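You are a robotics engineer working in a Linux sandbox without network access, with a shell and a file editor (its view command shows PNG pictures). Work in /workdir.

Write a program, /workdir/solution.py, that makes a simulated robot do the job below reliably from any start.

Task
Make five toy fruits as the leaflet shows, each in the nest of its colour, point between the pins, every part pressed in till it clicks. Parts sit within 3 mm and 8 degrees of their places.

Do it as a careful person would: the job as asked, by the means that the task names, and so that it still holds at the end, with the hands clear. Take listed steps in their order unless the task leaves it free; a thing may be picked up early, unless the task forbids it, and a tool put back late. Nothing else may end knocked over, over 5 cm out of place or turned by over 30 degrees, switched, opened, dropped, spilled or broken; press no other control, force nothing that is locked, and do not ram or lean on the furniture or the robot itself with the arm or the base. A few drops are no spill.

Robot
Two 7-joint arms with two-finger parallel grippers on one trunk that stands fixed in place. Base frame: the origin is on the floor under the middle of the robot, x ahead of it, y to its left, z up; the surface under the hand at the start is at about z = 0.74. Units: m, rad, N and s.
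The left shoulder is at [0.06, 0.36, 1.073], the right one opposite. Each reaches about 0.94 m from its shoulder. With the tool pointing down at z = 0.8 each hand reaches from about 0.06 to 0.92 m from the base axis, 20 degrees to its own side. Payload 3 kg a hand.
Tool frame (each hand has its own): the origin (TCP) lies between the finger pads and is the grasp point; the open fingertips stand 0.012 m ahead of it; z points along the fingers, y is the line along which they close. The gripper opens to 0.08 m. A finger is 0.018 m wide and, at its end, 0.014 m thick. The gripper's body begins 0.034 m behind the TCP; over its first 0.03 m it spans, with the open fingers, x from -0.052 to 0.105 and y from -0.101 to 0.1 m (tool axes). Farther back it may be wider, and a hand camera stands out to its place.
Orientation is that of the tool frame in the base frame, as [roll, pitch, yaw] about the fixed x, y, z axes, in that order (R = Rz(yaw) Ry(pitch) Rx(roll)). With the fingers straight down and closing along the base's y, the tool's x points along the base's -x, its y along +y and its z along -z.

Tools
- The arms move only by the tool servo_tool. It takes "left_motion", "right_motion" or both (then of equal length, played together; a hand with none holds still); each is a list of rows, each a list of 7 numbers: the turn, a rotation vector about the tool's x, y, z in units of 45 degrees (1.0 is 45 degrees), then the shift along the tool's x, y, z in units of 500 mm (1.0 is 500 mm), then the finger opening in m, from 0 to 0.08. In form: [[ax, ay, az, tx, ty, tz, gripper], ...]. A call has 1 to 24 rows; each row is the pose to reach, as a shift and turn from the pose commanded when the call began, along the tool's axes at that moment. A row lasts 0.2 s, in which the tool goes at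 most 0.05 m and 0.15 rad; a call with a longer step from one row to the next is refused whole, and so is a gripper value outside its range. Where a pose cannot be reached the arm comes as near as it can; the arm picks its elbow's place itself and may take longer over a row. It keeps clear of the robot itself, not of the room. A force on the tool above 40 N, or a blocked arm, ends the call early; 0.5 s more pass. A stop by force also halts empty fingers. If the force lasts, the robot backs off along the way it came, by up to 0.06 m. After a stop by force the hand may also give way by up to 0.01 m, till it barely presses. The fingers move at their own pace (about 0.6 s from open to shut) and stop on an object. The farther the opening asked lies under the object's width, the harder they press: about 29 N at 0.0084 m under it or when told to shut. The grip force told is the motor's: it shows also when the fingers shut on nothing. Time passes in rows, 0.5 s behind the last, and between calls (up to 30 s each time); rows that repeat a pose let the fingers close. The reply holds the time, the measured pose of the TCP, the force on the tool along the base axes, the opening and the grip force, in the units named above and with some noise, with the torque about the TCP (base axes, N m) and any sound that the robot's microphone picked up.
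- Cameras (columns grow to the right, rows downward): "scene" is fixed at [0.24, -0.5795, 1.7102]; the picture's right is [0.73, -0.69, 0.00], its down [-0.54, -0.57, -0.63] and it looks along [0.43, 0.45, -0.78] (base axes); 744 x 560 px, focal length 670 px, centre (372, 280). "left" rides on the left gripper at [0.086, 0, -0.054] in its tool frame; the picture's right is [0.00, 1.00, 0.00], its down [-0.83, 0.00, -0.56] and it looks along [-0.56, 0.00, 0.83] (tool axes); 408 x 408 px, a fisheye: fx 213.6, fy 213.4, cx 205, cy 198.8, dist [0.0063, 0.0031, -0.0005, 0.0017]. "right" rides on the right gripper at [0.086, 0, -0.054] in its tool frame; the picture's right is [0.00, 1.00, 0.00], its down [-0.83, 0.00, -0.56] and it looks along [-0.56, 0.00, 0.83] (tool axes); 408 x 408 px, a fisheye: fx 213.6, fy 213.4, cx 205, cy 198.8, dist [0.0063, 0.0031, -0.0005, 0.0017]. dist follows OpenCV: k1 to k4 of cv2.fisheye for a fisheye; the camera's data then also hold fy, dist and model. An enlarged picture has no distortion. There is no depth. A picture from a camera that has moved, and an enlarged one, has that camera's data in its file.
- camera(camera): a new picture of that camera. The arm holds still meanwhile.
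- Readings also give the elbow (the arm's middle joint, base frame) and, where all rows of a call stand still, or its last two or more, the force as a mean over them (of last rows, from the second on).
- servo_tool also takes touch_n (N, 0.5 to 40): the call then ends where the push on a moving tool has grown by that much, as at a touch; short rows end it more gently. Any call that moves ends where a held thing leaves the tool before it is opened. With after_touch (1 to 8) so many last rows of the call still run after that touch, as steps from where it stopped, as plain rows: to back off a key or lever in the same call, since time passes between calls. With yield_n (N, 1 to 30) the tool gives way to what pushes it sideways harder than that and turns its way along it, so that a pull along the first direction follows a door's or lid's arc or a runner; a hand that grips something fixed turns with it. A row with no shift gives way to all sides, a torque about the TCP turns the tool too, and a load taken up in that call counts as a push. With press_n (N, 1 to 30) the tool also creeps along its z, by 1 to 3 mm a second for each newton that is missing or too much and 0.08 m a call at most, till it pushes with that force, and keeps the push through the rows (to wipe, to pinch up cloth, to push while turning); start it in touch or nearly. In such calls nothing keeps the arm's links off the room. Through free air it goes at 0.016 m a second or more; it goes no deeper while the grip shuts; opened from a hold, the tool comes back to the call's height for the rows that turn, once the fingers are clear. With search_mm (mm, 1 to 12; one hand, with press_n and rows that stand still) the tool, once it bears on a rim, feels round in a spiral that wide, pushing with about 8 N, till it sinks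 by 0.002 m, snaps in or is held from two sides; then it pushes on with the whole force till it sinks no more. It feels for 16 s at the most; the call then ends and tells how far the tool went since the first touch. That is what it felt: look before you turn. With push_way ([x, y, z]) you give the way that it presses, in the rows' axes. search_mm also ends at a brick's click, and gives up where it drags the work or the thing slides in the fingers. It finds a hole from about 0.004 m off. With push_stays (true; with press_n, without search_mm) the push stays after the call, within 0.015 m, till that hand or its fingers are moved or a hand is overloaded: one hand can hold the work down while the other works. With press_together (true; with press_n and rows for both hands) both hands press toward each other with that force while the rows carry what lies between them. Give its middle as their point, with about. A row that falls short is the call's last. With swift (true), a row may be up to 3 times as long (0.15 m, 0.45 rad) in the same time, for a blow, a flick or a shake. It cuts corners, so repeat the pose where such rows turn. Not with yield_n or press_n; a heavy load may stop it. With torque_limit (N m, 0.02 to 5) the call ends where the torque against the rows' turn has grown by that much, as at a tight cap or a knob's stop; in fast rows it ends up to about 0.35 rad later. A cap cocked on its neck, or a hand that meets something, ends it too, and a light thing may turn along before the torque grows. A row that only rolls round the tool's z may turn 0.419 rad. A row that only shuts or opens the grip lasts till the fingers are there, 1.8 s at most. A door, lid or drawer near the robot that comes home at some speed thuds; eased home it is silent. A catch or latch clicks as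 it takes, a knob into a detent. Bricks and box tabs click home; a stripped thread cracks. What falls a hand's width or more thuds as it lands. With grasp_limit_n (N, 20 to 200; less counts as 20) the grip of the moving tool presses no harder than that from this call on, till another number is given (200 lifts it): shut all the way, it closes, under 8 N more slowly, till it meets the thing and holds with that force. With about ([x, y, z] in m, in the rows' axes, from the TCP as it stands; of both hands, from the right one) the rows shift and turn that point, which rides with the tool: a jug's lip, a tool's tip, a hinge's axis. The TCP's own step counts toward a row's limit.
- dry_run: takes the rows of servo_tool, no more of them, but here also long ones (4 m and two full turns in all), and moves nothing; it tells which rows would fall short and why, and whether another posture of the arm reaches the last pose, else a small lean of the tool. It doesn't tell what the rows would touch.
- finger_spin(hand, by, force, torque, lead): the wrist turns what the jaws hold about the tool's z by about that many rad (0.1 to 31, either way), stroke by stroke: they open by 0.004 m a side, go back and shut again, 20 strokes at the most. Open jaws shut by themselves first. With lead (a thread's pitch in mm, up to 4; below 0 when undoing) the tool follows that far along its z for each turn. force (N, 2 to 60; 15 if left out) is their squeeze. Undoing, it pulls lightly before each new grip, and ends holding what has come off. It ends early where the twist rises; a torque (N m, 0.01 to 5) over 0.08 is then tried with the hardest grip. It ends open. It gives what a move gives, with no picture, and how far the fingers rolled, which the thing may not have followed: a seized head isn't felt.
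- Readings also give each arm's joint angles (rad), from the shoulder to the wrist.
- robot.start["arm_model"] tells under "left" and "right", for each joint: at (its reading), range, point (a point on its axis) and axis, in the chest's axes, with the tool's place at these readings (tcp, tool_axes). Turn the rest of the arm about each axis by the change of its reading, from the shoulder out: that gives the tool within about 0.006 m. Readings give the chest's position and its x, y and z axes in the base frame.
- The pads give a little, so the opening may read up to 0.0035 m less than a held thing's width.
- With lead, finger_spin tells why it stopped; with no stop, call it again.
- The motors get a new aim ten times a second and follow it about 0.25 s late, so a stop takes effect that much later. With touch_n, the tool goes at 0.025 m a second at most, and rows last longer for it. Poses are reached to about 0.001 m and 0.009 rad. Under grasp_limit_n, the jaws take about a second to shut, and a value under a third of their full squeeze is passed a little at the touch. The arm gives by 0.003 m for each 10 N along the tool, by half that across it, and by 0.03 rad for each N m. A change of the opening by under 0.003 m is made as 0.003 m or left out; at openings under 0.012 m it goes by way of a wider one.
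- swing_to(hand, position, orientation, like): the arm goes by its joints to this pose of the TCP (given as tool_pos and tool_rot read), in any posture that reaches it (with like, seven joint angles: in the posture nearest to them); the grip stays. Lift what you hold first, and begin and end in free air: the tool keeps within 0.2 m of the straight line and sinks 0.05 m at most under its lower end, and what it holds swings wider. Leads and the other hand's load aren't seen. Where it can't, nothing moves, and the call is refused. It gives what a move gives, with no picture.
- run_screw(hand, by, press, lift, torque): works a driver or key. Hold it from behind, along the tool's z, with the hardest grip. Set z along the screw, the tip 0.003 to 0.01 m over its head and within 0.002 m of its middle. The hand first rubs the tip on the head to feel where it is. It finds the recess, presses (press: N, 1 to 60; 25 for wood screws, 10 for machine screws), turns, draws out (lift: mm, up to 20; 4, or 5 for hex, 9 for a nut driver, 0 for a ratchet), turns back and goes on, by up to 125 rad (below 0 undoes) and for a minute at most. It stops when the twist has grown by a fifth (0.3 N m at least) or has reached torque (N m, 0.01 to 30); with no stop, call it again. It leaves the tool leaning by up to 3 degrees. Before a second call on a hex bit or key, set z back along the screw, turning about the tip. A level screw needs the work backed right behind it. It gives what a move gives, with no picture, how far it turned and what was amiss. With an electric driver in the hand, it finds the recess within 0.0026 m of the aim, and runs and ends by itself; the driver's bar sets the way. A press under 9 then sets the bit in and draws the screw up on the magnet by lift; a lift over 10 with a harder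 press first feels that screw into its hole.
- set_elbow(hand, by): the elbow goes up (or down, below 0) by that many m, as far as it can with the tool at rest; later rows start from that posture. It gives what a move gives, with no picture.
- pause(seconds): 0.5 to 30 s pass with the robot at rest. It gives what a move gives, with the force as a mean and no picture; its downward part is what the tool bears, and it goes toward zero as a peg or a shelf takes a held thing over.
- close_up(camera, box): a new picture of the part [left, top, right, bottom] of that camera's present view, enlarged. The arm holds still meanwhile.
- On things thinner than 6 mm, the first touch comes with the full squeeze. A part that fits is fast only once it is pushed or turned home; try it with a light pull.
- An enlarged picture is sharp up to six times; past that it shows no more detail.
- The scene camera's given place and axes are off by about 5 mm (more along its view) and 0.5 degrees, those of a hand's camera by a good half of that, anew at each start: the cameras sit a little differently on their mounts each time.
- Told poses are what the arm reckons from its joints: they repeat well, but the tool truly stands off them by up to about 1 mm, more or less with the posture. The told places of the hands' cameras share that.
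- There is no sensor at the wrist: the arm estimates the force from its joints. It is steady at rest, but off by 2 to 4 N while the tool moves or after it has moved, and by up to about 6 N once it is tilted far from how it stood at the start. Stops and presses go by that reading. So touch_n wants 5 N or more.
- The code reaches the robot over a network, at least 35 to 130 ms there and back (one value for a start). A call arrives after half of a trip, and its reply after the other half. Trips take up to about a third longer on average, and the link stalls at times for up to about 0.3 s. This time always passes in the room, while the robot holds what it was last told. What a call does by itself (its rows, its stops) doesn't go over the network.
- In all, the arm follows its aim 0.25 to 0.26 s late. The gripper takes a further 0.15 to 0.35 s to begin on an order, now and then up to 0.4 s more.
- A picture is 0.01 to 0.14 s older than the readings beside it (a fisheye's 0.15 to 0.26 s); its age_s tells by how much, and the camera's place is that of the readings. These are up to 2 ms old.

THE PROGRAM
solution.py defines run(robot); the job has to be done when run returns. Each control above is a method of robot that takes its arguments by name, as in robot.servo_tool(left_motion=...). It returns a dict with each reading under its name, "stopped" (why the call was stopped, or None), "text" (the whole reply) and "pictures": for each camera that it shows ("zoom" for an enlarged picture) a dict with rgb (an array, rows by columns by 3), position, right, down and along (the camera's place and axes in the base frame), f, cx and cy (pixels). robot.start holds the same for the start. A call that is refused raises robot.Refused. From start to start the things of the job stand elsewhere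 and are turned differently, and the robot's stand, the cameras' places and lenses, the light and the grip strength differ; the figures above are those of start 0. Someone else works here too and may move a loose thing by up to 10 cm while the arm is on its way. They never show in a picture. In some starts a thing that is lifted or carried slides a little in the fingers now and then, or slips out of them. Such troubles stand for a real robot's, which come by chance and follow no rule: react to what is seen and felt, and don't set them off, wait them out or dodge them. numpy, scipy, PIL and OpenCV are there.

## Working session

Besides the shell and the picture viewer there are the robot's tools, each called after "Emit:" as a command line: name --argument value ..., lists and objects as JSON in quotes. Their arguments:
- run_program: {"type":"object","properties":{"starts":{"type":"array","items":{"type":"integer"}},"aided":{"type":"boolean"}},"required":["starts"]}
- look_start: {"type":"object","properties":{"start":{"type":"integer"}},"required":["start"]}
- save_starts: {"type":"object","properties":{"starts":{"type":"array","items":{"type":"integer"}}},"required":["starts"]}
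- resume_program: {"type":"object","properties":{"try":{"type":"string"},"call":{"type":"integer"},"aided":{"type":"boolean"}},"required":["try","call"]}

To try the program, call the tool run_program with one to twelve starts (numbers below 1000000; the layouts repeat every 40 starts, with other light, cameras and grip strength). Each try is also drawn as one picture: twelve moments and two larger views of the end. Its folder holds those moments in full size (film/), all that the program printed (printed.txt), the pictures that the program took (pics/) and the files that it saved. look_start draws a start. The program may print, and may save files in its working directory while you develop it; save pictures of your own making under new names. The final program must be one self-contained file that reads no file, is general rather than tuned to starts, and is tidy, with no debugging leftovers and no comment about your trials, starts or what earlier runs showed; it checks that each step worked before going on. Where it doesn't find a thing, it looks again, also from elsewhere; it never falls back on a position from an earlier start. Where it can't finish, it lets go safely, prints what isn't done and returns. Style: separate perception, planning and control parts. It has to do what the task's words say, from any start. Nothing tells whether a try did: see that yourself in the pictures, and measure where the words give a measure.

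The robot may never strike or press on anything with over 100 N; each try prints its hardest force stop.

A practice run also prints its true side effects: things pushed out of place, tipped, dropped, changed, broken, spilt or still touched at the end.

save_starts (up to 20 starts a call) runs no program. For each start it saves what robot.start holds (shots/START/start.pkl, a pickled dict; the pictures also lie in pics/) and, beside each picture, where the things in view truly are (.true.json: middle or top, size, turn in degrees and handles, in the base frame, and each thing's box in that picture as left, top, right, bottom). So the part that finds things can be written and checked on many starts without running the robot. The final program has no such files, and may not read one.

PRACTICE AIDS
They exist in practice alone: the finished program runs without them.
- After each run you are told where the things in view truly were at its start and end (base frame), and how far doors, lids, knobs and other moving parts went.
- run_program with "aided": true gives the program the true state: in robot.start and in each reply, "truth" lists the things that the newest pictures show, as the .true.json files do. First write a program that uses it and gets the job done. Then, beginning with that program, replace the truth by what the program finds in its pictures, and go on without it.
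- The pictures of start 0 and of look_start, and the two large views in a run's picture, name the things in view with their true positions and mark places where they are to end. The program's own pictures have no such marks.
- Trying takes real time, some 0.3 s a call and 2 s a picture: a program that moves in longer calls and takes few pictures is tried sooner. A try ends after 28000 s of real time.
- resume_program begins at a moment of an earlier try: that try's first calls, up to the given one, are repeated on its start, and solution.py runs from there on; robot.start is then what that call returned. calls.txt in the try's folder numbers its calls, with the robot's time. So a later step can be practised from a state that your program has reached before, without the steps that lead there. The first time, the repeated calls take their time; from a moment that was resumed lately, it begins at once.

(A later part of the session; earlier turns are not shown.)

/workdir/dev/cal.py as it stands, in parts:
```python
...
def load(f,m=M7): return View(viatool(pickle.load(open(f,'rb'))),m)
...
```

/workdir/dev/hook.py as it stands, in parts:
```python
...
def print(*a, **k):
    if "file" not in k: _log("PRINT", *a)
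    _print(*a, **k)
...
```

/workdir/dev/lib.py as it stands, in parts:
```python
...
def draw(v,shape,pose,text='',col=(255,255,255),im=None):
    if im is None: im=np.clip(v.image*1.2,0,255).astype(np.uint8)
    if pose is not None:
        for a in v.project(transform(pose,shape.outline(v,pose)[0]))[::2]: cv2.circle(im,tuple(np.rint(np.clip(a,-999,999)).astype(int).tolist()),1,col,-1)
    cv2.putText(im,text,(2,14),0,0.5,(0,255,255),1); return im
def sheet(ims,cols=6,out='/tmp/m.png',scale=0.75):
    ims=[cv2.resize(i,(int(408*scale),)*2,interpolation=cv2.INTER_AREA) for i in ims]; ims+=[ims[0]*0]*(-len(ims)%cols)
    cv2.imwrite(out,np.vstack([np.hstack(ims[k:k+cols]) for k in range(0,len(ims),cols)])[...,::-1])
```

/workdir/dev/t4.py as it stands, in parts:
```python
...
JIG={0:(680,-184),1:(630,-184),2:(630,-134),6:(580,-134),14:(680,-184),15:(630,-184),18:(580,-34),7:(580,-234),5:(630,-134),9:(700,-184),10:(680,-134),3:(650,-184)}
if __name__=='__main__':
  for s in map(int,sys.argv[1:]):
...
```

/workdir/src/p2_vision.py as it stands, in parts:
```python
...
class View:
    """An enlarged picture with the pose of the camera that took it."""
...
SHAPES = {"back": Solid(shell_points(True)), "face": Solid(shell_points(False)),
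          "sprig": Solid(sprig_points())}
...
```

```bash
cd /workdir && cat src/p3*.py src/p4*.py
```

```text
# ---------------------------------------------------------------------------------------
# Planning
# ---------------------------------------------------------------------------------------

@dataclass(eq=False)
class Part:
    kind: str
    colour: str
    pose: np.ndarray = None         # where it was last seen or left
    missing: bool = True
    seated: bool = False
    pressed: bool = False           # pressed in vain since it was last laid down

    def __str__(self):
        return "sprig" if self.kind == "sprig" else f"{self.colour} {self.kind} shell"


class Nest:
    def __init__(self, colour, offset):
        self.colour, self.offset = colour, offset
        self.parts = {}


class World:
    """What is known of the table and the things on it."""

    def __init__(self):
        self.jig = None
        self.leaflet = None
        self.nests = []
        self.holders = []           # poses in which the parts were first seen
        self.parts = [Part(kind, colour) for colour in FRUIT_COLOURS for kind in ("back", "face")]
        self.parts += [Part("sprig", "leaf") for _ in FRUIT_COLOURS]

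    def loose(self, colour):
        return [part for part in self.parts if part.colour == colour and not part.seated]

    def seat(self, kind, nest):
        if kind == "back":
            return self.jig @ shift(y=nest.offset) @ NEST_FROM_LABEL
        return nest.parts["back"].pose @ SEAT_ON_BACK[kind]

    def floor(self, point):
        """Height of the table or of the jig's plate under a point."""
        x, y, _ = transform(inverse(self.jig), point)
        return LABEL_Z if -0.02 < x < 0.09 and abs(y) < 0.17 else TABLE_Z

    def may_lie_at(self, spot, colour):
        """Whether a patch of colour could be a loose part, rather than a label or a print."""
        if not (WORK_X[0] < spot[0] < WORK_X[1] and WORK_Y[0] < spot[1] < WORK_Y[1]):
            return False
        for nest in self.nests:
            if nest.colour == colour and np.linalg.norm(spot - (self.jig @ shift(y=nest.offset))[:3, 3]) < 0.02:
                return False
        if self.leaflet is not None:
            x, y, _ = transform(inverse(self.leaflet), spot)
            return x < 0 or abs(y) > LEAFLET_SIZE[0]
        return True

    def assign(self, colour, sightings):
        """Match what was seen of a colour with its loose parts."""
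        parts = self.loose(colour)
        seated = [part for part in self.parts if part.colour == colour and part.seated]
        sightings = [(kind, fit) for kind, fit in sightings if not any(
            part.kind == kind and distance(part.pose, fit.pose) < 6 * MM for part in seated)]
        costs = np.array([[0.08 * (part.kind != kind) - 0.01 * fit.quality
                           + (0.1 if part.pose is None else min(distance(part.pose, fit.pose), 0.1))
                           for kind, fit in sightings] for part in parts]).reshape(len(parts), -1)
        for part in parts:
            part.missing = True
        for row, column in zip(*linear_sum_assignment(costs)):
            part, (kind, fit) = parts[row], sightings[column]
            part.pose = fit.pose if part.kind == kind else fit.pose @ turn("x", 180)
            part.missing = False

    def obstacles(self, without=()):
        """A point cloud of everything that the hand should not touch, the table apart."""
        clouds = [transform(part.pose, SHAPES[part.kind].sparse) for part in self.parts
                  if not part.missing and part not in without]
        clouds += [transform(pose, grid([0], [0], [0, 0.006, 0.012])) for kind, pose in self.holders
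                   if kind == "face" and all(distance(pose, p.pose) > 0.01 for p in without)]
        if self.jig is not None:
            clouds.append(transform(self.jig, JIG_POINTS))
        if self.leaflet is not None:
            clouds.append(transform(self.leaflet @ turn("y", LEAFLET_LEAN), LEAFLET_POINTS))
        return np.vstack(clouds + [np.zeros((1, 3))])


def jig_points():
    ring = np.radians(np.arange(0, 360, 15))
    nest = np.vstack([np.c_[17 * np.cos(ring), 17 * np.sin(ring), np.full(len(ring), -9)],
                      grid([19.6], [-10.5, 10.5], [-2])]) * MM
    plate = grid(np.arange(-0.008, 0.08, 0.007), np.arange(-0.16, 0.161, 0.008), [0])
    return np.vstack([plate] + [transform(shift(y=offset) @ NEST_FROM_LABEL, nest)
                                for offset in LABEL_OFFSETS])


JIG_POINTS = jig_points()
LEAFLET_POINTS = grid([-0.005], np.linspace(-0.56, 0.56, 25) * LEAFLET_SIZE[0],
                      np.linspace(0, LEAFLET_SIZE[1], 16))


def hand_boxes(opening):
    """Fingers, body, camera and wrist as boxes (pose, half sizes) in the tool's frame."""
    boxes = [(shift(0, 0, -0.067), (0.030, 0.104, 0.036)),
             (shift(-0.038, 0, -0.075), (0.017, 0.025, 0.032)),
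             (CAMERA_MOUNT @ shift(z=-0.014), (0.025, 0.025, 0.018)),
             (shift(0, 0, -0.2), (0.055, 0.055, 0.11))]
    for side in (-1, 1):
        boxes += [(shift(0, side * (opening / 2 + 0.007), 0.003), (0.0085, 0.007, 0.009)),
                  (shift(0, side * (opening / 2 + 0.011), -0.007) @ turn("x", side * 27)
                   @ shift(z=-0.012), (0.0105, 0.0045, 0.014))]
    return boxes


def clearance(tool, opening, obstacles):
    """The least gap between the hand and the obstacles or the table."""
    gaps = []
    for pose, half in hand_boxes(opening):
        pose = tool @ pose
        outside = np.abs(transform(inverse(pose), obstacles)) - half
        gaps.append(np.min(np.linalg.norm(np.maximum(outside, 0), axis=1)
                           + np.minimum(outside.max(1), 0)))
        gaps.append(pose[2, 3] - np.abs(pose[2, :3]) @ half - TABLE_Z + 2 * MM)
    return min(gaps)


class Arm:
    """The reach of one arm and the range of its last joint, from the robot's own model."""

    def __init__(self, start, side):
        model = start["arm_model"][side]
        chest = rigid(start["chest position"], np.array(start["chest axes"]).T)
        joints = transform(chest, np.array(model["point"]))
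        tool = chest @ rigid(model["tcp"], np.array(model["tool_axes"]).T)
        self.side = side
        self.shoulder = joints[1]
        self.length = np.linalg.norm(joints[3] - joints[1]) + np.linalg.norm(joints[5] - joints[3])
        wrist = transform(inverse(tool), joints[5])
        self.wrist_aside, self.wrist_back = np.hypot(*wrist[:2]), wrist[2]
        self.middle_yaw = 0
        sense = np.sign(model["axis"][6][2])
        self.middle_yaw = (self.yaw(tool) - self.bearing(tool)
                           + sense * np.degrees(np.mean(model["range"][6]) - model["at"][6]))
        self.yaw_range = np.degrees(np.ptp(model["range"][6])) / 2 - 10

    def bearing(self, tool):
        x, y, _ = tool[:3, 3] - self.shoulder
        return np.degrees(np.arctan2(y, x))

    def yaw(self, tool):
        """The tool's turn about the vertical, unwound the way the wrist has to make it."""
        x, y, z, w = Rotation.from_matrix((tool @ HAND_DOWN)[:3, :3]).as_quat()
        middle = self.bearing(tool) + self.middle_yaw
        return middle + (np.degrees(2 * np.arctan2(z, w)) - middle + 180) % 360 - 180

    def reserve(self, tool):
        """How much farther the arm could stretch; below 0 if it cannot take the pose."""
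        if abs(self.yaw(tool) - self.bearing(tool) - self.middle_yaw) > self.yaw_range:
            return -1.0
        x, y, z = transform(inverse(tool), self.shoulder)
        return self.length - np.hypot(np.hypot(x, y) - self.wrist_aside, z - self.wrist_back)

    def between(self, start, end):
        """Poses from start to end, a row apart, easing in and out."""
        yaws = self.yaw(start), self.yaw(end)
        first, last = (turn("z", -yaw) @ pose for yaw, pose in zip(yaws, (start, end)))
        swing = rotation_vector(inverse(first) @ last)
        rows = max(distance(start, end) / 0.03, (abs(yaws[1] - yaws[0]) + np.linalg.norm(swing)) / 5.4)
        shares = np.linspace(0, 1, int(rows) + 2)[1:]
        return [rigid(start[:3, 3] + s * (end - start)[:3, 3],
                      (turn("z", yaws[0] + s * (yaws[1] - yaws[0])) @ first
                       @ twist(np.r_[0, 0, 0, s * swing]))[:3, :3])
                for s in shares ** 2 * (3 - 2 * shares)]


TRAVEL_Z = TABLE_Z + 0.09
LOOK_DISTANCE = 0.058


def look_pose(tool, point):
    """The tool, turned as given, stood back so that its camera sees a point past the fingers."""
    return rigid(point, tool[:3, :3]) @ shift(z=-LOOK_DISTANCE)


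def route(arm, start, end, opening, obstacles):
    """Corners of a way over the things on the table, drawn back from whatever is in the way."""
    if distance(start, end) < 0.02 and angle(start, end) < 15:
        return [end]
    best = (-np.inf, None)
    for back, extra in sorted(itertools.product((0, 0.05, 0.1, 0.2), (0, 0.03, 0.07)), key=sum):
        over = [shift(z=max(0, TRAVEL_Z + extra - pose[2, 3])) @ pose for pose in (start, end)]
        corners = [start, over[0], shift(-back) @ over[0], shift(-back) @ over[1], over[1], end]
        corners = [b for a, b in zip(corners, corners[1:]) if not np.allclose(a, b)]
        poses = [pose for a, b in zip([start] + corners, corners) for pose in arm.between(a, b)
                 if min(distance(pose, start), distance(pose, end)) > 0.015
                 or min(angle(pose, start), angle(pose, end)) > 10]
        gap = min((min(clearance(pose, opening, obstacles), 3 * arm.reserve(pose) + 0.01)
                   for pose in poses), default=1)
        if gap > 0.012:
            return corners
        best = max(best, (gap, corners), key=lambda entry: entry[0])
    return best[1]


@dataclass(frozen=True)
class Hold:
    """How a kind of part is gripped: across its width, the pads bearing on a line through point."""
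    point: np.ndarray
    depth: float                    # where that line lies along the fingers, from the TCP
    width: float
    azimuths: tuple                 # turns about the part's z that still meet its round flanks


HOLDS = {"back": Hold(shift(), 6.5 * MM, 2 * SHELL_RADIUS, (0, -12, 12, -22, 22, -38, 38)),
         "face": Hold(shift(z=MM), 10 * MM, 2 * SHELL_RADIUS, (0, -10, 10, -18, 18, -38, 38)),
         "sprig": Hold(shift(-10 * MM, 0, 0.5 * MM), 4.3 * MM, 39.7 * MM, (0,))}


@dataclass(frozen=True)
class Grasp:
    side: str
    azimuth: float
    pitch: float
    flipped: bool

    def tool(self, part, pose, floor=0.0):
        """The tool's pose on a part that lies at pose, with the fingertips clear of the floor."""
        hold = HOLDS[part.kind]
        tool = (pose @ turn("z", self.azimuth) @ hold.point @ turn("y", self.pitch)
                @ turn("z", 180 * self.flipped) @ HAND_DOWN @ shift(z=-hold.depth))
        tips = transform(tool, grid([-0.007, 0.007], [-0.03, 0.03], [FINGERTIP]))
        return tool @ shift(z=-np.clip(floor + 0.7 * MM - tips[:, 2].min(), 0, 5 * MM))


@dataclass
class Transfer:
    grasp: Grasp
    goal: np.ndarray                # of the part
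    final: bool                     # the goal is its seat, not a stop on the table
    cost: float


def tool_lean(tool):
    return 180 - lean(tool)


def reach_cost(arm, tool):
    reserve = arm.reserve(tool)
    return np.inf if reserve < 2 * MM else max(0, 0.02 - reserve) / MM * 2.5


def best_opening(tool, width, obstacles):
    """The opening that shares the room fairly between a part and its neighbours, and that room."""
    openings = width + np.array([9, 7, 5, 3.5]) * MM
    rooms = [min((opening - width) / 2, clearance(tool, opening, obstacles)) for opening in openings]
    return openings[np.argmax(rooms)], max(rooms)


def crowding_cost(tool, width, obstacles):
    gap = min(clearance(tool, width + 4 * MM, obstacles),
              clearance(tool @ shift(z=-LOOK_DISTANCE), 0.06, obstacles))
    return np.inf if gap < -4 * MM else max(0, 2.5 * MM - gap) / MM * 15


def rest_poses(world, part):
    """Poses for a part on a free place of the table in front of the jig, with their costs."""
    others = [pose for _, pose in world.holders]
    others += [other.pose for other in world.parts if other is not part and not other.missing]
    places = [world.jig @ shift(x, y) for x, y in grid([-0.1, -0.14, -0.18], np.linspace(-0.1, 0.2, 7))]
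    place = min(places, key=lambda place: abs(place[1, 3]) + 0.5 * distance(place, world.jig)
                + 10 * max(0, 0.13 - min(distance(place, pose) for pose in others)))
    place[2, 3] = TABLE_Z - SHAPES[part.kind].coarse[:, 2].min()
    return [(abs(yaw) / 6, place @ turn("z", yaw)) for yaw in range(-150, 181, 30)]


def plan_transfer(world, arms, part, nest, active, failed):
    """The cheapest way to take a part to its seat, or else to the table for a new grip."""
    hold = HOLDS[part.kind]
    floor = world.floor(part.pose[:3, 3])
    seat = world.seat(part.kind, nest)
    rests = rest_poses(world, part)
    rested = distance(part.pose, rests[0][1]) < 0.02 and lean(part.pose) < 10
    goals = [(0, seat, True)] + [(cost + (500 if rested else 45), pose, False) for cost, pose in rests]
    options = []
    for choice in itertools.product(arms, hold.azimuths, range(-180, 180, 5), (False, True)):
        grasp = Grasp(*choice)
        arm = arms[grasp.side]
        if (part.pose[2, :3] @ (turn("z", grasp.azimuth) @ turn("y", grasp.pitch))[:3, 2]) < 0.6:
            continue
        pick = grasp.tool(part, part.pose, floor)
        pick_cost = (reach_cost(arm, pick) + 0.4 * tool_lean(pick) + 0.3 * abs(grasp.azimuth)
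                     + 60 * abs(pick[2, 1]) + 4 * (grasp.side != active) + 25 * failed.count(grasp))
        if pick_cost == np.inf:
            continue
        for goal_cost, goal, final in goals:
            if final and (abs(grasp.azimuth) > 25 or abs(grasp.pitch) > 40):
                continue
            place = goal @ inverse(part.pose) @ pick
            cost = pick_cost + goal_cost + reach_cost(arm, place)
            cost += 0.8 * tool_lean(place) + 12 * grasp.flipped if final else 0.2 * tool_lean(place)
            if cost < np.inf and tool_lean(place) < 55:
                options.append((Transfer(grasp, goal, final, cost), pick, place))

    at_pick = world.obstacles([part] + [other for other in nest.parts.values()
                                        if distance(part.pose, seat) < 0.01])
    at_goal = world.obstacles([part, *nest.parts.values()])
    best = None
    for option, pick, place in sorted(options, key=lambda entry: entry[0].cost):
        if best is not None and option.cost >= best.cost:
            break
        option.cost += crowding_cost(pick, hold.width, at_pick)
        if option.cost < (np.inf if best is None else best.cost):
            option.cost += crowding_cost(place, hold.width, at_goal)
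        if option.cost < (np.inf if best is None else best.cost):
            best = option
    return best


def lies_in_place(part, seat):
    """Whether a loose part lies on its seat so well that a push will take it home."""
    off = inverse(seat) @ part.pose
    x, y, z = off[:3, 3] / MM
    return (np.hypot(x, y) < 2.2 and -2 < z < 4 and lean(off) < (4 if part.kind == "sprig" else 7)
            and abs(heading(off)) < 5)


# ---------------------------------------------------------------------------------------
# Control
# ---------------------------------------------------------------------------------------

class Trouble(Exception):
    """A step did not work out; the job looks again and tries anew."""


class Link:
    """Calls to the robot, with its latest readings and a count of the clicks heard."""

    def __init__(self, robot):
        self.robot = robot
        self.readings = robot.start
        self.clicks = 0

    def call(self, name, **arguments):
        try:
            reply = getattr(self.robot, name)(**arguments)
        except self.robot.Refused as refusal:
            raise Trouble(f"{name} was refused: {refusal}") from refusal
        if "left_tool_pos" in reply:
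            self.readings = reply
        self.clicks += sum(line.startswith("heard") and ("snap" in line or "click" in line)
                           for line in reply["text"].splitlines())
        return reply


class Hand:
    """One gripper with its camera."""

    def __init__(self, link, side):
        self.link, self.side = link, side
        self.arm = Arm(link.robot.start, side)
        self.jaws = float(np.clip(self.opening, 0, 0.08))
        self.mount = CAMERA_MOUNT
        self.white = np.ones(3, np.float32)
        self.load = None

    @property
    def pose(self):
        readings = self.link.readings
        return rigid(readings[self.side + "_tool_pos"],
                     Rotation.from_euler("xyz", readings[self.side + "_tool_rot"]).as_matrix())

    @property
    def opening(self):
        return self.link.readings[self.side + "_opening"]

    def play(self, steps, **options):
        """Play rows given as poses in the tool's present frame; return why they stopped, if so."""
        rows = [[*map(float, np.r_[rotation_vector(step) / 45, step[:3, 3] / 0.5]), self.jaws]
                for step in steps]
        return self.link.call("servo_tool", **{self.side + "_motion": rows}, **options)["stopped"]

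    def follow(self, poses):
        poses = poses + poses[-1:] * 2
        for first in range(0, len(poses), 16):
            here = inverse(self.pose)
            stopped = self.play([here @ pose for pose in poses[first:first + 16]])
            if self.load is not None and self.opening < 0.012:
                raise Trouble(f"the {self.load} slipped out of the fingers")
            if stopped:
                raise Trouble(f"the {self.side} arm stopped: {stopped}")

    def move(self, *corners, exact=False):
        """Go by straight lines; an exact move then takes out what the arm fell short by."""
        legs = zip((self.pose,) + corners, corners)
        self.follow([pose for start, end in legs for pose in self.arm.between(start, end)])
        goal = corners[-1]
        for _ in range(2):
            if distance(self.pose, goal) > (0.35 * MM if exact else 5 * MM):
                self.follow(self.arm.between(self.pose, goal))
        if distance(self.pose, goal) > (2.5 * MM if exact else 20 * MM):
            raise Trouble(f"the {self.side} arm fell short")

    def feel_toward(self, goal, force=8):
        """Go slowly toward a pose until it is reached or the hand touches something."""
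        here = inverse(self.pose)
        steps = [here @ pose for pose in self.arm.between(self.pose, goal)]
        return bool(self.play(steps + steps[-1:], touch_n=force))

    def rise(self, height):
        self.move(shift(z=height) @ self.pose)

    def set_jaws(self, opening):
        if opening > 0:
            self.load = None
        if opening != self.jaws:
            self.jaws = float(opening)
            self.play([np.eye(4)] * 3)

    def push_down(self, force):
        """Push straight down with a force; return whether something clicked home."""
        clicks = self.link.clicks
        down = [float(-component) for component in self.pose[2, :3]]
        self.play([np.eye(4)] * 10, press_n=force, push_way=down)
        return self.link.clicks > clicks

    def look(self, point, radius):
        """An enlarged picture of what lies within a radius of a point."""
        camera = self.pose @ self.mount
        lens = self.link.robot.start["pictures"][self.side]
        size = np.array(lens["rgb"].shape[1::-1])
        local = transform(inverse(camera), point)
        off_axis = np.arctan2(np.hypot(*local[:2]), local[2])
        middle = unit(local[:2]) * off_axis * lens["f"] + [lens["cx"], lens["cy"]]
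        half = np.clip(np.arctan(radius / np.linalg.norm(local)) * lens["f"], 30, 140)
        middle = np.clip(middle, half, size - half)
        box = [int(round(value)) for value in (*(middle - half), *(middle + half))]
        picture = self.link.call("close_up", camera=self.side, box=box)["pictures"]["zoom"]
        return View(picture, camera, self.white)

    def calibrate(self):
        """Learn the camera's tint and, from the pads that it sees, its true place on the hand."""
        picture = self.link.call("camera", camera=self.side)["pictures"][self.side]
        self.white = white_balance(picture["rgb"][40:230, 60:350])
        views = [self.look(transform(self.pose, np.array([0, side * (self.opening / 2 + 0.005), 0.003])),
                           0.02) for side in (-1, 1)]
        for view in views:
            view.pose = CAMERA_MOUNT
        fit = calibrate_mount(views, self.opening)
        if fit.quality > 0.6:
            self.mount = fit.pose
        return fit.quality > 0.6
```

```bash
cd /workdir && cat src/p5*.py; cat dev/hook.py
```

```text
GOOD_FIT = 0.62
ATTEMPTS = 9
HIGH_VIEWS = [(0.58, -0.3, 1.0), (0.58, 0.15, 1.0)]
LOW_VIEWS = [(x, y, 0.94) for x in (0.68, 0.48) for y in (-0.1, -0.42, 0.25)]


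class Job:
    def __init__(self, robot):
        self.link = Link(robot)
        self.hands = {side: Hand(self.link, side) for side in ("left", "right")}
        self.arms = {side: hand.arm for side, hand in self.hands.items()}
        self.world = World()
        self.active = None

    # Moving about

    def travel(self, hand, goal, exact=False):
        obstacles = self.world.obstacles([hand.load] if hand.load else [])
        hand.move(*route(hand.arm, hand.pose, goal, hand.opening, obstacles), exact=exact)

    def park(self, hand):
        home = shift(0.42, 1.25 * hand.arm.shoulder[1], 1.0) @ HAND_DOWN
        if distance(hand.pose, home) > 0.03:
            self.travel(hand, home)

    def take_hand(self, side):
        """Give one hand the table, with the other out of its way."""
        for hand in self.hands.values():
            if hand.side != side:
                self.park(hand)
        self.active = side
        return self.hands[side]

    def nearest_hand(self, tool):
        """The hand that takes a pose with ease, the one at work if it can."""
        return self.take_hand(max(self.arms, key=lambda side: min(self.arms[side].reserve(tool), 0.02)
                                  + 0.005 * (side == self.active)))

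    # Finding things

    def scan(self, place):
        """Pictures of the table round a place, from above it."""
        hand = self.take_hand("left" if place[1] > 0 else "right")
        hand.set_jaws(0.08)
        self.travel(hand, shift(*place) @ HAND_DOWN)
        camera = (hand.pose @ hand.mount)[:3, 3]
        height = camera[2] - PART_Z
        tiles = camera + grid([0.12, 0.75], [-0.58, 0, 0.58], [-1]) * height
        return hand, [hand.look(tile, 0.45 * np.linalg.norm(tile - camera)) for tile in tiles]

    def calibrate_cameras(self):
        for hand in self.hands.values():
            hand.set_jaws(0.08)
            self.park(hand)
        for side, hand in self.hands.items():
            for x in (0.42, 0.34, 0.5):
                self.travel(hand, shift(x, 0.7 * hand.arm.shoulder[1], 0.92) @ HAND_DOWN)
                if hand.calibrate():
                    break
            else:
                raise Trouble(f"the {side} camera does not show the finger pads")

    def locate_leaflet(self):
        hand = self.take_hand("right")
        target = np.array([0.92, -0.1, TABLE_Z + 0.08])
        views = []
        for y in (0.02, -0.26):
            yaw = np.degrees(np.arctan2(target[1] - y, 0.42))
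            self.travel(hand, shift(0.52, y, 1.02) @ turn("z", yaw) @ turn("y", -28) @ HAND_DOWN)
            views.append(hand.look(target, 0.4))
        fit = find_leaflet(views)
        if fit.quality > 0.15:
            self.world.leaflet = fit.pose

    def locate_jig(self):
        for place in HIGH_VIEWS + LOW_VIEWS:
            hand, views = self.scan(place)
            guess = rough_jig(views)
            above = shift(*np.clip(guess[:2, 3], -0.45, 0.68), 0.95) @ HAND_DOWN
            hand = self.nearest_hand(above)
            self.travel(hand, above)
            view = hand.look(guess[:3, 3], 0.19)
            fit = fit_jig(view, guess, 6)
            colours = label_colours(view, fit.pose)
            if fit.quality > GOOD_FIT and len(set(colours)) == len(colours):
                self.world.jig = fit.pose
                self.world.nests = [Nest(*pair) for pair in zip(colours, LABEL_OFFSETS)]
                return
        raise Trouble("the jig was not found")

    def survey(self, colours):
        """Look for every loose part of some colours, from more places while any is missing."""
        world = self.world
        sightings = {colour: [] for colour in colours}
        for place in HIGH_VIEWS + LOW_VIEWS:
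            wanted = [colour for colour in colours if len(sightings[colour]) < len(world.loose(colour))]
            if not wanted:
                break
            hand, views = self.scan(place)
            for colour in wanted:
                tried = []
                for spot in (spot for view in views for spot in coloured_spots(view, colour)):
                    known = tried + [fit.pose[:3, 3] for _, fit in sightings[colour]]
                    if any(np.linalg.norm(spot - other) < 0.022 for other in known):
                        continue
                    if not world.may_lie_at(spot, colour) or np.linalg.norm((spot - views[0].pose[:3, 3])[:2]) > 0.36:
                        continue
                    tried.append(spot)
                    kind, fit = identify(hand.look(spot, 0.045), colour, spot)
                    if (fit.quality > 0.72 and TABLE_Z - 0.01 < fit.pose[2, 3] < TABLE_Z + 0.06
                            and all(distance(fit.pose, other.pose) > 0.015 for _, other in sightings[colour])):
                        sightings[colour].append((kind, fit))
        for colour in colours:
            world.assign(colour, sightings[colour])

    def confirm(self, hand, part, within=0.02):
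        """Measure a loose part anew from close by; it counts as missing if it isn't there."""
        view = hand.look(part.pose[:3, 3], 0.038)
        fit = find_part(view, part.kind, part.colour, around(part.pose, [0], [-20, 20]), within,
                        spread=(4, 4, 4, 2, 2, 10))
        part.missing = fit.quality < GOOD_FIT
        if part.missing:
            raise Trouble(f"the {part} is not where it was")
        part.pose = fit.pose

    def measure_seat(self, hand, kind, nest, tool):
        """Measure a seat from close by with the hand that is to use it, turned as it will be."""
        world = self.world
        if kind == "back":
            label = (world.jig @ shift(y=nest.offset))[:3, 3]
            self.travel(hand, look_pose(tool, label + [0, 0, 0.01]))
            fit = fit_jig(hand.look(label, 0.07), world.jig, 2)
            if fit.quality > 0.45:
                world.jig = fit.pose
        else:
            back = nest.parts["back"]
            self.travel(hand, look_pose(tool, back.pose[:3, 3]))
            fit = fit_outline([hand.look(back.pose[:3, 3], 0.032)], SHAPES["back"], back.colour, back.pose,
                              np.array([2, 2, 0.5, 0.3, 0.3, 3]), visible=lambda points: points[:, 2] > -4 * MM)
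            if fit.quality > 0.5:
                back.pose = fit.pose
        return world.seat(kind, nest)

    def measure_in_hand(self, hand, part, expected):
        """The held part's pose in the tool's frame, or None if the picture doesn't show it."""
        guess = hand.pose @ expected
        view = hand.look(guess[:3, 3], 0.03)
        fit = find_part(view, part.kind, part.colour, around(guess, [-25, -12, 0, 12, 25], [-15, 0, 15]),
                        0.008, spread=(3, 1, 3, 3, 8, 8))
        return inverse(hand.pose) @ fit.pose if fit.quality > GOOD_FIT else None

    # Handling parts

    def pick(self, hand, part, grasp):
        """Grip and lift a part; return its pose in the tool's frame."""
        def grip_pose():
            return grasp.tool(part, part.pose, self.world.floor(part.pose[:3, 3]))

        hand.set_jaws(0.06)
        planned = part.pose
        self.travel(hand, look_pose(grip_pose(), planned[:3, 3]))
        self.confirm(hand, part)
        if distance(part.pose, planned) > 0.01 or angle(part.pose, planned) > 12:
            raise Trouble(f"the {part} has moved")
        for other in self.world.parts:
            if other is not part and not (other.seated or other.missing) and distance(other.pose, part.pose) < 0.075:
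                fit = find_part(hand.look(other.pose[:3, 3], 0.038), other.kind, other.colour, [other.pose], 0.01)
                if fit.quality > GOOD_FIT:
                    other.pose = fit.pose
        tool = grip_pose()
        hand.set_jaws(best_opening(tool, HOLDS[part.kind].width, self.world.obstacles([part]))[0])
        hand.move(tool @ shift(z=-0.028), exact=True)
        if hand.feel_toward(tool):
            if distance(hand.pose, tool) > 4 * MM:
                raise Trouble(f"the fingers met something above the {part}")
            tool = hand.pose @ shift(z=-MM)
        hand.move(tool, exact=True)
        in_hand = inverse(hand.pose) @ part.pose
        hand.set_jaws(0.0)
        if hand.opening < 0.012:
            raise Trouble(f"the fingers missed the {part}")
        hand.load, part.missing, part.pressed = part, True, False
        hand.rise(0.035)
        return in_hand

    def let_go(self, hand, part, pose):
        hand.set_jaws(hand.opening + 7 * MM)
        part.pose, part.missing = pose, False
        hand.move(hand.pose @ shift(z=-0.035))

    def set_down(self, hand, part, in_hand, goal):
        """Lay a held part on the table, by touch."""
        tool = goal @ inverse(in_hand)
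        self.travel(hand, shift(z=0.03) @ tool)
        hand.feel_toward(shift(z=-4 * MM) @ tool, force=6)
        hand.rise(0.7 * MM)
        self.let_go(hand, part, hand.pose @ in_hand)

    def place(self, hand, part, nest, in_hand):
        """Bring a held part onto its seat; shells are pressed while they are still held."""
        seat = self.measure_seat(hand, part.kind, nest, self.world.seat(part.kind, nest) @ inverse(in_hand))
        measured = self.measure_in_hand(hand, part, in_hand)
        if measured is None or angle(measured, in_hand) > 15 or distance(measured, in_hand) > 6 * MM:
            raise Trouble(f"the {part} has shifted in the fingers")
        tool = seat @ inverse(measured)
        hand.move(shift(z=0.03) @ tool)
        hand.move(shift(z=6 * MM) @ tool, exact=True)
        if part.kind == "sprig":
            hand.move(shift(z=1.5 * MM) @ tool, exact=True)
        elif hand.push_down(14) or hand.push_down(19):
            part.seated = True
        self.let_go(hand, part, seat)

    def press_home(self, part, nest):
        """Press a part that lies on its seat with the fingertips."""
        touch, opening = FINGERTIP_PRESS[part.kind]
        hand = self.nearest_hand(part.pose @ touch @ HAND_DOWN)
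        hand.set_jaws(0.06)
        seat = self.measure_seat(hand, part.kind, nest, self.world.jig @ HAND_DOWN)
        self.confirm(hand, part, within=0.008)
        if not lies_in_place(part, seat):
            part.pressed = True
            raise Trouble(f"the {part} lies askew")
        tool = rigid((part.pose @ touch)[:3, 3], seat[:3, :3]) @ HAND_DOWN @ shift(z=-FINGERTIP)
        hand.set_jaws(opening)
        hand.move(shift(z=0.02) @ tool)
        hand.move(shift(z=4 * MM) @ tool, exact=True)
        part.pressed = True
        part.seated = any(hand.push_down(force) for force in (16, 23, 30))
        hand.rise(0.035)
        if part.seated:
            part.pose = seat

    def recover(self):
        """After trouble: lay down what a hand holds and bring it up clear of the table."""
        hand = self.hands[self.active]
        part = hand.load
        if part is not None and hand.opening >= 0.012:
            _, goal = min(rest_poses(self.world, part), key=lambda entry: entry[0])
            self.set_down(hand, part, inverse(hand.pose) @ rigid(hand.pose[:3, 3] - [0, 0, 0.01]), goal)
            part.missing = True
        hand.load = None
        if hand.pose[2, 3] < TRAVEL_Z:
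            hand.rise(TRAVEL_Z - hand.pose[2, 3])

    def next_part(self, kind, nest):
        """The part for a seat, looked for if need be. Of the sprigs, strays near the jig go first."""
        colour = "leaf" if kind == "sprig" else nest.colour
        parts = [part for part in self.world.loose(colour) if part.kind == kind]
        if any(part.missing for part in parts):
            self.survey([colour])
        parts = [part for part in parts if not part.missing]
        if not parts:
            raise Trouble(f"no {kind} for the {nest.colour} fruit was found")
        seat = self.world.seat(kind, nest)
        return max(parts, key=lambda part: part.pose[1, 3] + (distance(part.pose, seat) < 0.03))

    def assemble(self, kind, nest):
        """Get one part clicked home, trying in other ways where a step fails."""
        failed = []
        for _ in range(ATTEMPTS):
            try:
                part = self.next_part(kind, nest)
                if distance(part.pose, self.world.seat(kind, nest)) < 5 * MM and not part.pressed:
                    self.press_home(part, nest)
                else:
                    plan = plan_transfer(self.world, self.arms, part, nest, self.active, failed)
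                    if plan is None:
                        raise Trouble(f"neither hand can take the {part}")
                    failed.append(plan.grasp)
                    hand = self.take_hand(plan.grasp.side)
                    in_hand = self.pick(hand, part, plan.grasp)
                    if plan.final:
                        self.place(hand, part, nest, in_hand)
                    else:
                        self.set_down(hand, part, in_hand, plan.goal)
                    failed.pop()
                if part.seated:
                    nest.parts[kind] = part
                    return
            except Trouble as trouble:
                print(f"{nest.colour} fruit: {trouble}")
                self.recover()

    def work(self):
        self.calibrate_cameras()
        self.locate_leaflet()
        self.locate_jig()
        self.survey(list(COLOURS))
        self.world.holders = [(part.kind, part.pose) for part in self.world.parts if not part.missing]
        for batch in (self.world.nests[:1], self.world.nests[1:]):
            for step, kind in enumerate(KINDS):
                for nest in batch:
                    if len(nest.parts) == step:
                        self.assemble(kind, nest)

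    def finish(self):
        for hand in self.hands.values():
            self.park(hand)
        undone = [f"{nest.colour} {kind}" for nest in self.world.nests for kind in KINDS
                  if kind not in nest.parts]
        print("Not done: " + ", ".join(undone) if undone else "All five fruits are made.")


KINDS = ("back", "sprig", "face")
# Where on a lying part the fingertips press, and how far apart they stand for it.
FINGERTIP_PRESS = {"back": (shift(z=0.8 * MM), 0.018), "sprig": (shift(4.4 * MM, 0, 3.3 * MM), 0.0),
                   "face": (shift(z=16.8 * MM), 0.0)}


def run(robot):
    job = Job(robot)
    try:
        job.work()
    except Trouble as trouble:
        print(f"Not done: {trouble}")
    job.finish()


# ======================= dev hook =======================
import pickle as _pk, time as _tm, traceback as _tb
np.set_printoptions(precision=2, suppress=True, linewidth=170)
_LOG = open("log.txt", "w", buffering=1)
_S = dict(n=0, t=0.0, truth={}, ov=0, save=SAVE_VIEWS)
def _log(*a):
    print(f"[{_S['n']:4d} {_S['t']:6.1f}]", *a, file=_LOG)
def _p(T):
    return f"({T[0,3]*1e3:.1f},{T[1,3]*1e3:.1f},{T[2,3]*1e3:.1f}) h{heading(T):.1f} l{lean(T):.1f}"
def _d(T):
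    return f"d{np.round(T[:3,3]*1e3,1)} r{np.round(rotation_vector(T),1)}"
_print = print
def print(*a, **k):
    if "file" not in k: _log("PRINT", *a)
    _print(*a, **k)
_call = Link.call
def _c(self, name, **kw):
    _S['n'] += 1
    r = _call(self, name, **kw)
    _S['t'] = r.get('time_s', _S['t'])
    if r.get('truth'):
        _S['truth'] = r['truth']
    heard = [l for l in r['text'].splitlines() if l.startswith('heard')]
    opts = {k: v for k, v in kw.items() if not k.endswith('motion') and k not in ('box', 'camera', 'push_way')}
    if r.get('stopped') or heard or opts:
        side = 'left' if 'left_motion' in kw else 'right'
        _log('   call', name, opts, 'STOPPED ' + str(r['stopped']) if r.get('stopped') else '', heard, r.get(side + '_wrist_force'), r.get(side + '_tool_pos'), r.get(side + '_opening'))
    return r
Link.call = _c
_vi = View.__init__
def _v(self, picture, pose, white):
    _vi(self, picture, pose, white); self.picture = {k: picture[k] for k in ('rgb', 'f', 'cx', 'cy')}; self.white = white
View.__init__ = _v
_look = Hand.look
def _l(self, point, radius):
    v = _look(self, point, radius); v.n = _S['n']; v.tool = self.pose; v.side = self.side; v.opening = self.opening; v.truth = _S['truth']
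    if _S['save']:
        _pk.dump(dict(picture=v.picture, white=v.white, pose=v.pose, tool=v.tool, side=v.side, opening=v.opening, truth=v.truth), open(f"v{v.n:04d}.pkl", "wb"))
    return v
Hand.look = _l
def _ov(v, shape, pose, text):
    im = np.clip(v.image * 1.2, 0, 255).astype(np.uint8)
    try:
        for a in v.project(transform(pose, shape.outline(v, pose)[0]))[::2]:
            cv2.circle(im, tuple(np.rint(np.clip(a, -999, 999)).astype(int).tolist()), 1, (255, 255, 255), -1)
    except Exception: pass
    cv2.putText(im, f"{getattr(v,'n',0)} " + text, (2, 14), 0, 0.5, (0, 255, 255), 1)
    cv2.imwrite(f"ov{getattr(v,'n',0):04d}.jpg", im[..., ::-1])
def _terr(v, kind, colour, pose):
    tr = getattr(v, 'truth', None)
    if not tr: return ''
    tr = tr['things'] if isinstance(tr, dict) else tr
    c = [t for t in tr if (('leaf sprig' in t['name']) if kind == 'sprig' else (colour in t['name'] and 'shell' in t['name']))]
    if not c: return ''
    ctr = transform(pose, np.array([-0.0006 if kind == 'sprig' else 0.0036, 0, 0]))
    t = min(c, key=lambda t: np.linalg.norm(np.array(t['centre'])[:2] - ctr[:2]) + 0.003 * (kind not in t['name']))
    return f"ERR {np.round((ctr - t['centre']) * 1e3, 1)} yaw {(heading(pose) - t['yaw'] - 90 + 180) % 360 - 180:.1f} [{t['name']}]"
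_fp = find_part
def find_part(view, kind, colour, *a, **k):
    t = _tm.process_time(); f = _fp(view, kind, colour, *a, **k)
    if _S['save']: _pk.dump(dict(kind=kind, colour=colour, a=a, k={x: y for x, y in k.items() if x != 'visible'}, pose=f.pose, q=f.quality, why=_S.get('why')), open(f"f{view.n:04d}.pkl", "wb"))
    _log(f"  find {kind} {colour} q{f.quality:.2f} {_p(f.pose)} {_terr(view, kind, colour, f.pose)} {_tm.process_time()-t:.1f}s")
    _ov(view, SHAPES[kind], f.pose, f"{kind} {colour} q{f.quality:.2f}")
    return f
_fj = fit_jig
def fit_jig(view, *a, **k):
    f = _fj(view, *a, **k); _log(f"  jig q{f.quality:.2f} {_p(f.pose)}"); _ov(view, LABELS, f.pose, f"jig q{f.quality:.2f}"); return f
_fl = find_leaflet
def find_leaflet(views):
    t = _tm.process_time(); f = _fl(views); _log(f"  leaflet q{f.quality:.2f} {_p(f.pose)} {_tm.process_time()-t:.1f}s"); return f
_cm = calibrate_mount
def calibrate_mount(*a):
    f = _cm(*a); _log(f"  mount q{f.quality:.2f} {_d(inverse(CAMERA_MOUNT) @ f.pose)}"); return f
_pt = plan_transfer
def plan_transfer(world, arms, part, *a, **k):
    t = _tm.process_time(); p = _pt(world, arms, part, *a, **k)
    _log(f"PLAN {part} at {_p(part.pose)}:", p and f"{p.grasp} final={p.final} cost {p.cost:.0f} goal {_p(p.goal)}", f"{_tm.process_time()-t:.1f}s"); return p
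def _wrap(name):
    f = getattr(Job, name)
    def g(self, *a, **k):
        _S['why'] = name
        _log(name, *[str(x) if isinstance(x, (str, Part, list)) else getattr(x, 'side', None) or getattr(x, 'colour', '') for x in a])
        r = f(self, *a, **k)
        if isinstance(r, np.ndarray) and r.shape == (4, 4): _log("  ->", name, _p(r), _d(r) if name in ('pick', 'measure_in_hand') else '', {s: h.opening for s, h in self.hands.items()})
        return r
    setattr(Job, name, g)
for _n in WRAP:
    if hasattr(Job, _n): _wrap(_n)
_run = run
def run(robot):
    try:
        _run(robot)
    except Exception:
        _log(_tb.format_exc()); _print(_tb.format_exc())
    _log("END cpu", _tm.process_time())
    _print("calls", _S['n'], "time", _S['t'])
```

```bash
cd /workdir && cat dev/lib.py dev/x_common.py dev/lg.py dev/ed.py; ls runs | tr '\n' ' '; ls runs/014_start1 | head -30; grep -n "slipped\|STOPPED\|PRINT" runs/014_start2/log.txt | head -20
```

```text
import glob,pickle,sys,time
for _f in sorted(glob.glob('/workdir/src/p[0-4]*.py')): exec(compile(open(_f).read(),_f,'exec'))
np.set_printoptions(precision=2,suppress=True,linewidth=170)
def loadview(f,mount=np.zeros(6),white=np.ones(3,np.float32)):
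    d=pickle.load(open(f,'rb')); h=d['hand']; st=d['state']; tool=rigid(st[h+'_tool_pos'],Rotation.from_euler('xyz',st[h+'_tool_rot']).as_matrix())
    v=View(d,tool@CAMERA_MOUNT@twist(mount),white); v.tool=tool; v.hand=h; v.opening=st[h+'_opening']; v.rgb=d['rgb']; return v
def truepose(t):
    k='back' if 'back' in t['name'] else 'face' if 'face' in t['name'] else 'sprig'; T=rigid(t['centre'])@turn('z',t['yaw']+90); c=t['name'].split()[0].replace('dark','leaf')
    if k=='sprig': return k,c,T@shift(0.0006)@turn('y',-6)
    T=T@shift(-0.0036); T[2,3]=0.7597 if k=='back' else 0.7593; return k,c,T
def draw(v,shape,pose,text='',col=(255,255,255),im=None):
    if im is None: im=np.clip(v.image*1.2,0,255).astype(np.uint8)
    if pose is not None:
        for a in v.project(transform(pose,shape.outline(v,pose)[0]))[::2]: cv2.circle(im,tuple(np.rint(np.clip(a,-999,999)).astype(int).tolist()),1,col,-1)
    cv2.putText(im,text,(2,14),0,0.5,(0,255,255),1); return im
def sheet(ims,cols=6,out='/tmp/m.png',scale=0.75):
    ims=[cv2.resize(i,(int(408*scale),)*2,interpolation=cv2.INTER_AREA) for i in ims]; ims+=[ims[0]*0]*(-len(ims)%cols)
    cv2.imwrite(out,np.vstack([np.hstack(ims[k:k+cols]) for k in range(0,len(ims),cols)])[...,::-1])

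# ---- experiment helpers (dev only) ----
import pickle
class Proxy:
    def __init__(self, robot, number):
        self._r = robot
        self.start = dict(pickle.load(open(f'/workdir/shots/{number}/start.pkl', 'rb')))
        self.start.update({k: v for k, v in robot.start.items() if k not in ('pictures',)})
        if 'left_tool_pos' not in robot.start:
            self.start.update({k: v for k, v in robot.pause(seconds=0.5).items() if k != 'pictures'})
    def __getattr__(self, name):
        return getattr(self._r, name)
def snap(hand, name, point=None, radius=0.035):
    v = hand.look(transform(hand.pose, np.array([0, 0, 0.008])) if point is None else point, radius)
    im = np.clip(255 * (v.image / 255) ** 0.7, 0, 255).astype(np.uint8)
    cv2.putText(im, f'{name} {hand.opening*1e3:.1f}', (2, 30), 0, 0.6, (255, 0, 0), 2)
    cv2.imwrite(f's{_S["n"]:04d}.jpg', im[..., ::-1])
    return v
import sys,re
# lg.py run from to : condensed log
f=f'/workdir/runs/{sys.argv[1]}/log.txt'; a,b=(int(sys.argv[2]),int(sys.argv[3])) if len(sys.argv)>3 else (0,10**9)
for l in open(f):
    m=re.match(r'\[\s*(\d+)\s+([\d.]+)\] (.*)',l)
    if not m: print(l.rstrip()); continue
    n=int(m[1]); t=m[3]
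    if not a<=n<=b: continue
    if re.match(r'(measure_seat|measure_in_hand|place|let_go|  jig|recover)',t): continue
    if 'touch_n' in t and 'STOPPED' not in t: continue
    t=re.sub(r" \{'left.*\}",'',t); t=re.sub(r' \d+\.\ds$','',t); t=re.sub(r'\[[a-z ]+\]$','',t); t=t.replace('call servo_tool ','').replace("Grasp(side=",'').replace('azimuth=','az').replace('flipped=','F')
    t=re.sub(r'(-> (pick|measure_in_hand)) .*? d\[',r'\1 d[',t)
    print(n,t[:230])
def sub(f,a,b,cnt=1):
    f='/workdir/src/'+{'0':'p0_head','1':'p1_models','2':'p2_vision','3':'p3_plan','4':'p4_control','5':'p5_job'}.get(f,f)+'.py'
    s=open(f).read(); assert s.count(a)==cnt,(f,s.count(a),a); open(f,'w').write(s.replace(a,b))
def cut(f,a,b,new):
    f='/workdir/src/'+{'0':'p0_head','1':'p1_models','2':'p2_vision','3':'p3_plan','4':'p4_control','5':'p5_job'}.get(f,f)+'.py'
    s=open(f).read(); assert s.count(a)==1,(f,s.count(a),a); i=s.index(a); j=s.index(b,i+1) if b else len(s); open(f,'w').write(s[:i]+new+s[j:])
001_start0 003_start0 004_start0 005_start7 006_start7 007_start7 008_start7 009_start7 010_start7 011_start7 012_start1 012_start14 012_start15 012_start18 012_start2 012_start6 013_start7 014_start0 014_start1 014_start2 014_start3 014_start4 014_start5 015_start2 016_start2 017_start2 018_start1 018_start7 019_start7 calls.txt
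f0034.pkl
f0035.pkl
f0036.pkl
f0037.pkl
f0038.pkl
f0039.pkl
f0040.pkl
f0041.pkl
f0050.pkl
f0051.pkl
f0052.pkl
f0053.pkl
f0054.pkl
f0055.pkl
f0072.pkl
f0076.pkl
f0077.pkl
f0078.pkl
f0091.pkl
f0102.pkl
f0103.pkl
f0114.pkl
f0123.pkl
f0133.pkl
f0134.pkl
f0135.pkl
f0136.pkl
f0148.pkl
f0162.pkl
119:[ 237  302.7]    call servo_tool {'touch_n': 6} STOPPED stopped in row 3 (left hand): the force on the tool changed by as much as was asked; the commanded pose now lies on the row's line, as far along as the tool got [] [1.0, -0.3, 1.9] [0.5295, 0.0156, 0.763] 0.0328
142:[ 286  383.4]    call servo_tool {'touch_n': 6} STOPPED stopped in row 3 (left hand): the force on the tool changed by as much as was asked; the commanded pose now lies on the row's line, as far along as the tool got [] [1.2, -1.3, 1.9] [0.5306, 0.0163, 0.7618] 0.0331
151:[ 306  416.9]    call servo_tool {} STOPPED stopped in row 12 (right hand): the held thing left the tool; the commanded pose is now the measured one [] [-0.1, 0.7, 1.1] [0.6276, -0.2528, 0.83] 0.0
152:[ 306  416.9] PRINT green fruit: the green back shell slipped out of the fingers
158:[ 316  421.3] PRINT green fruit: neither hand can take the green back shell
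161:[ 316  421.3] PRINT green fruit: neither hand can take the green back shell
164:[ 316  421.3] PRINT green fruit: neither hand can take the green back shell
167:[ 316  421.3] PRINT green fruit: neither hand can take the green back shell
170:[ 316  421.3] PRINT green fruit: neither hand can take the green back shell
173:[ 316  421.3] PRINT green fruit: neither hand can take the green back shell
176:[ 316  421.3] PRINT green fruit: neither hand can take the green back shell
196:[ 344  460.8] PRINT yellow fruit: the sprig is not where it was
215:[ 384  503.1] PRINT yellow fruit: the sprig has shifted in the fingers
218:[ 385  506.3]    call servo_tool {} STOPPED stopped in row 11 (right hand): the held thing left the tool; the commanded pose is now the measured one [] [1.1, 0.8, 0.7] [0.529, 0.0159, 0.7828] 0.0281
219:[ 385  506.3] PRINT Not done: the right arm stopped: stopped in row 11 (right hand): the held thing left the tool; the commanded pose is now the measured one
243:    raise Trouble(f"the {self.load} slipped out of the fingers")
244:<run_path>.Trouble: the sprig slipped out of the fingers
```

View /workdir/start0/pics/000_scene.png

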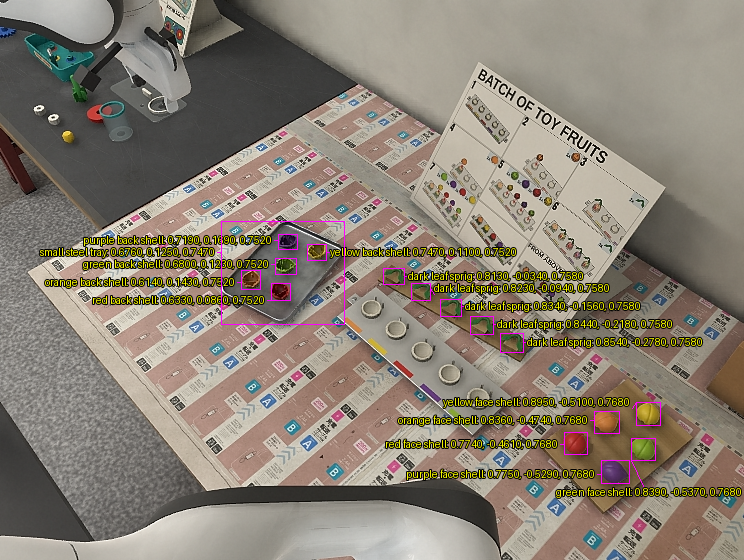

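```bash
cd /workdir && cat > dev/t5.py <<'E'
exec(open('/workdir/dev/lib.py').read())
import os
def lv(f):
    d=pickle.load(open(f,'rb')); v=View(d['picture'],d['pose'],d['white']); v.tool=d['tool']; v.side=d['side']; v.opening=d['opening']; v.truth=d['truth']; return v
def cases(why,runs='014'):
    for f in sorted(glob.glob(f'/workdir/runs/{runs}_start*/f*.pkl')):
        d=pickle.load(open(f,'rb'))
        if d['why']==why: yield f,d,lv(f.replace('/f0','/v0'))
if __name__=='__main__':
    ims=[]
    for f,d,v in cases('measure_in_hand'):
        if 'start1' in f or 'start3' in f:
            g=d['a'][0][0]
            ims.append(draw(v,SHAPES[d['kind']],g,f"{f[-16:-4]} q{d['q']:.2f}"))
    print(len(ims)); sheet([ims[i] for i in (0,1,2,4,8,12,15,16,17,19,24,26)],cols=4,scale=0.95)
E
python3 dev/t5.py
```

```text
Traceback (most recent call last):
  File "/workdir/dev/t5.py", line 11, in <module>
    for f,d,v in cases('measure_in_hand'):
                 ~~~~~^^^^^^^^^^^^^^^^^^^
  File "/workdir/dev/t5.py", line 8, in cases
    if d['why']==why: yield f,d,lv(f.replace('/f0','/v0'))
                                ~~^^^^^^^^^^^^^^^^^^^^^^^^
  File "/workdir/dev/t5.py", line 4, in lv
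    d=pickle.load(open(f,'rb')); v=View(d['picture'],d['pose'],d['white']); v.tool=d['tool']; v.side=d['side']; v.opening=d['opening']; v.truth=d['truth']; return v
                                        ~^^^^^^^^^^^
KeyError: 'picture'
```

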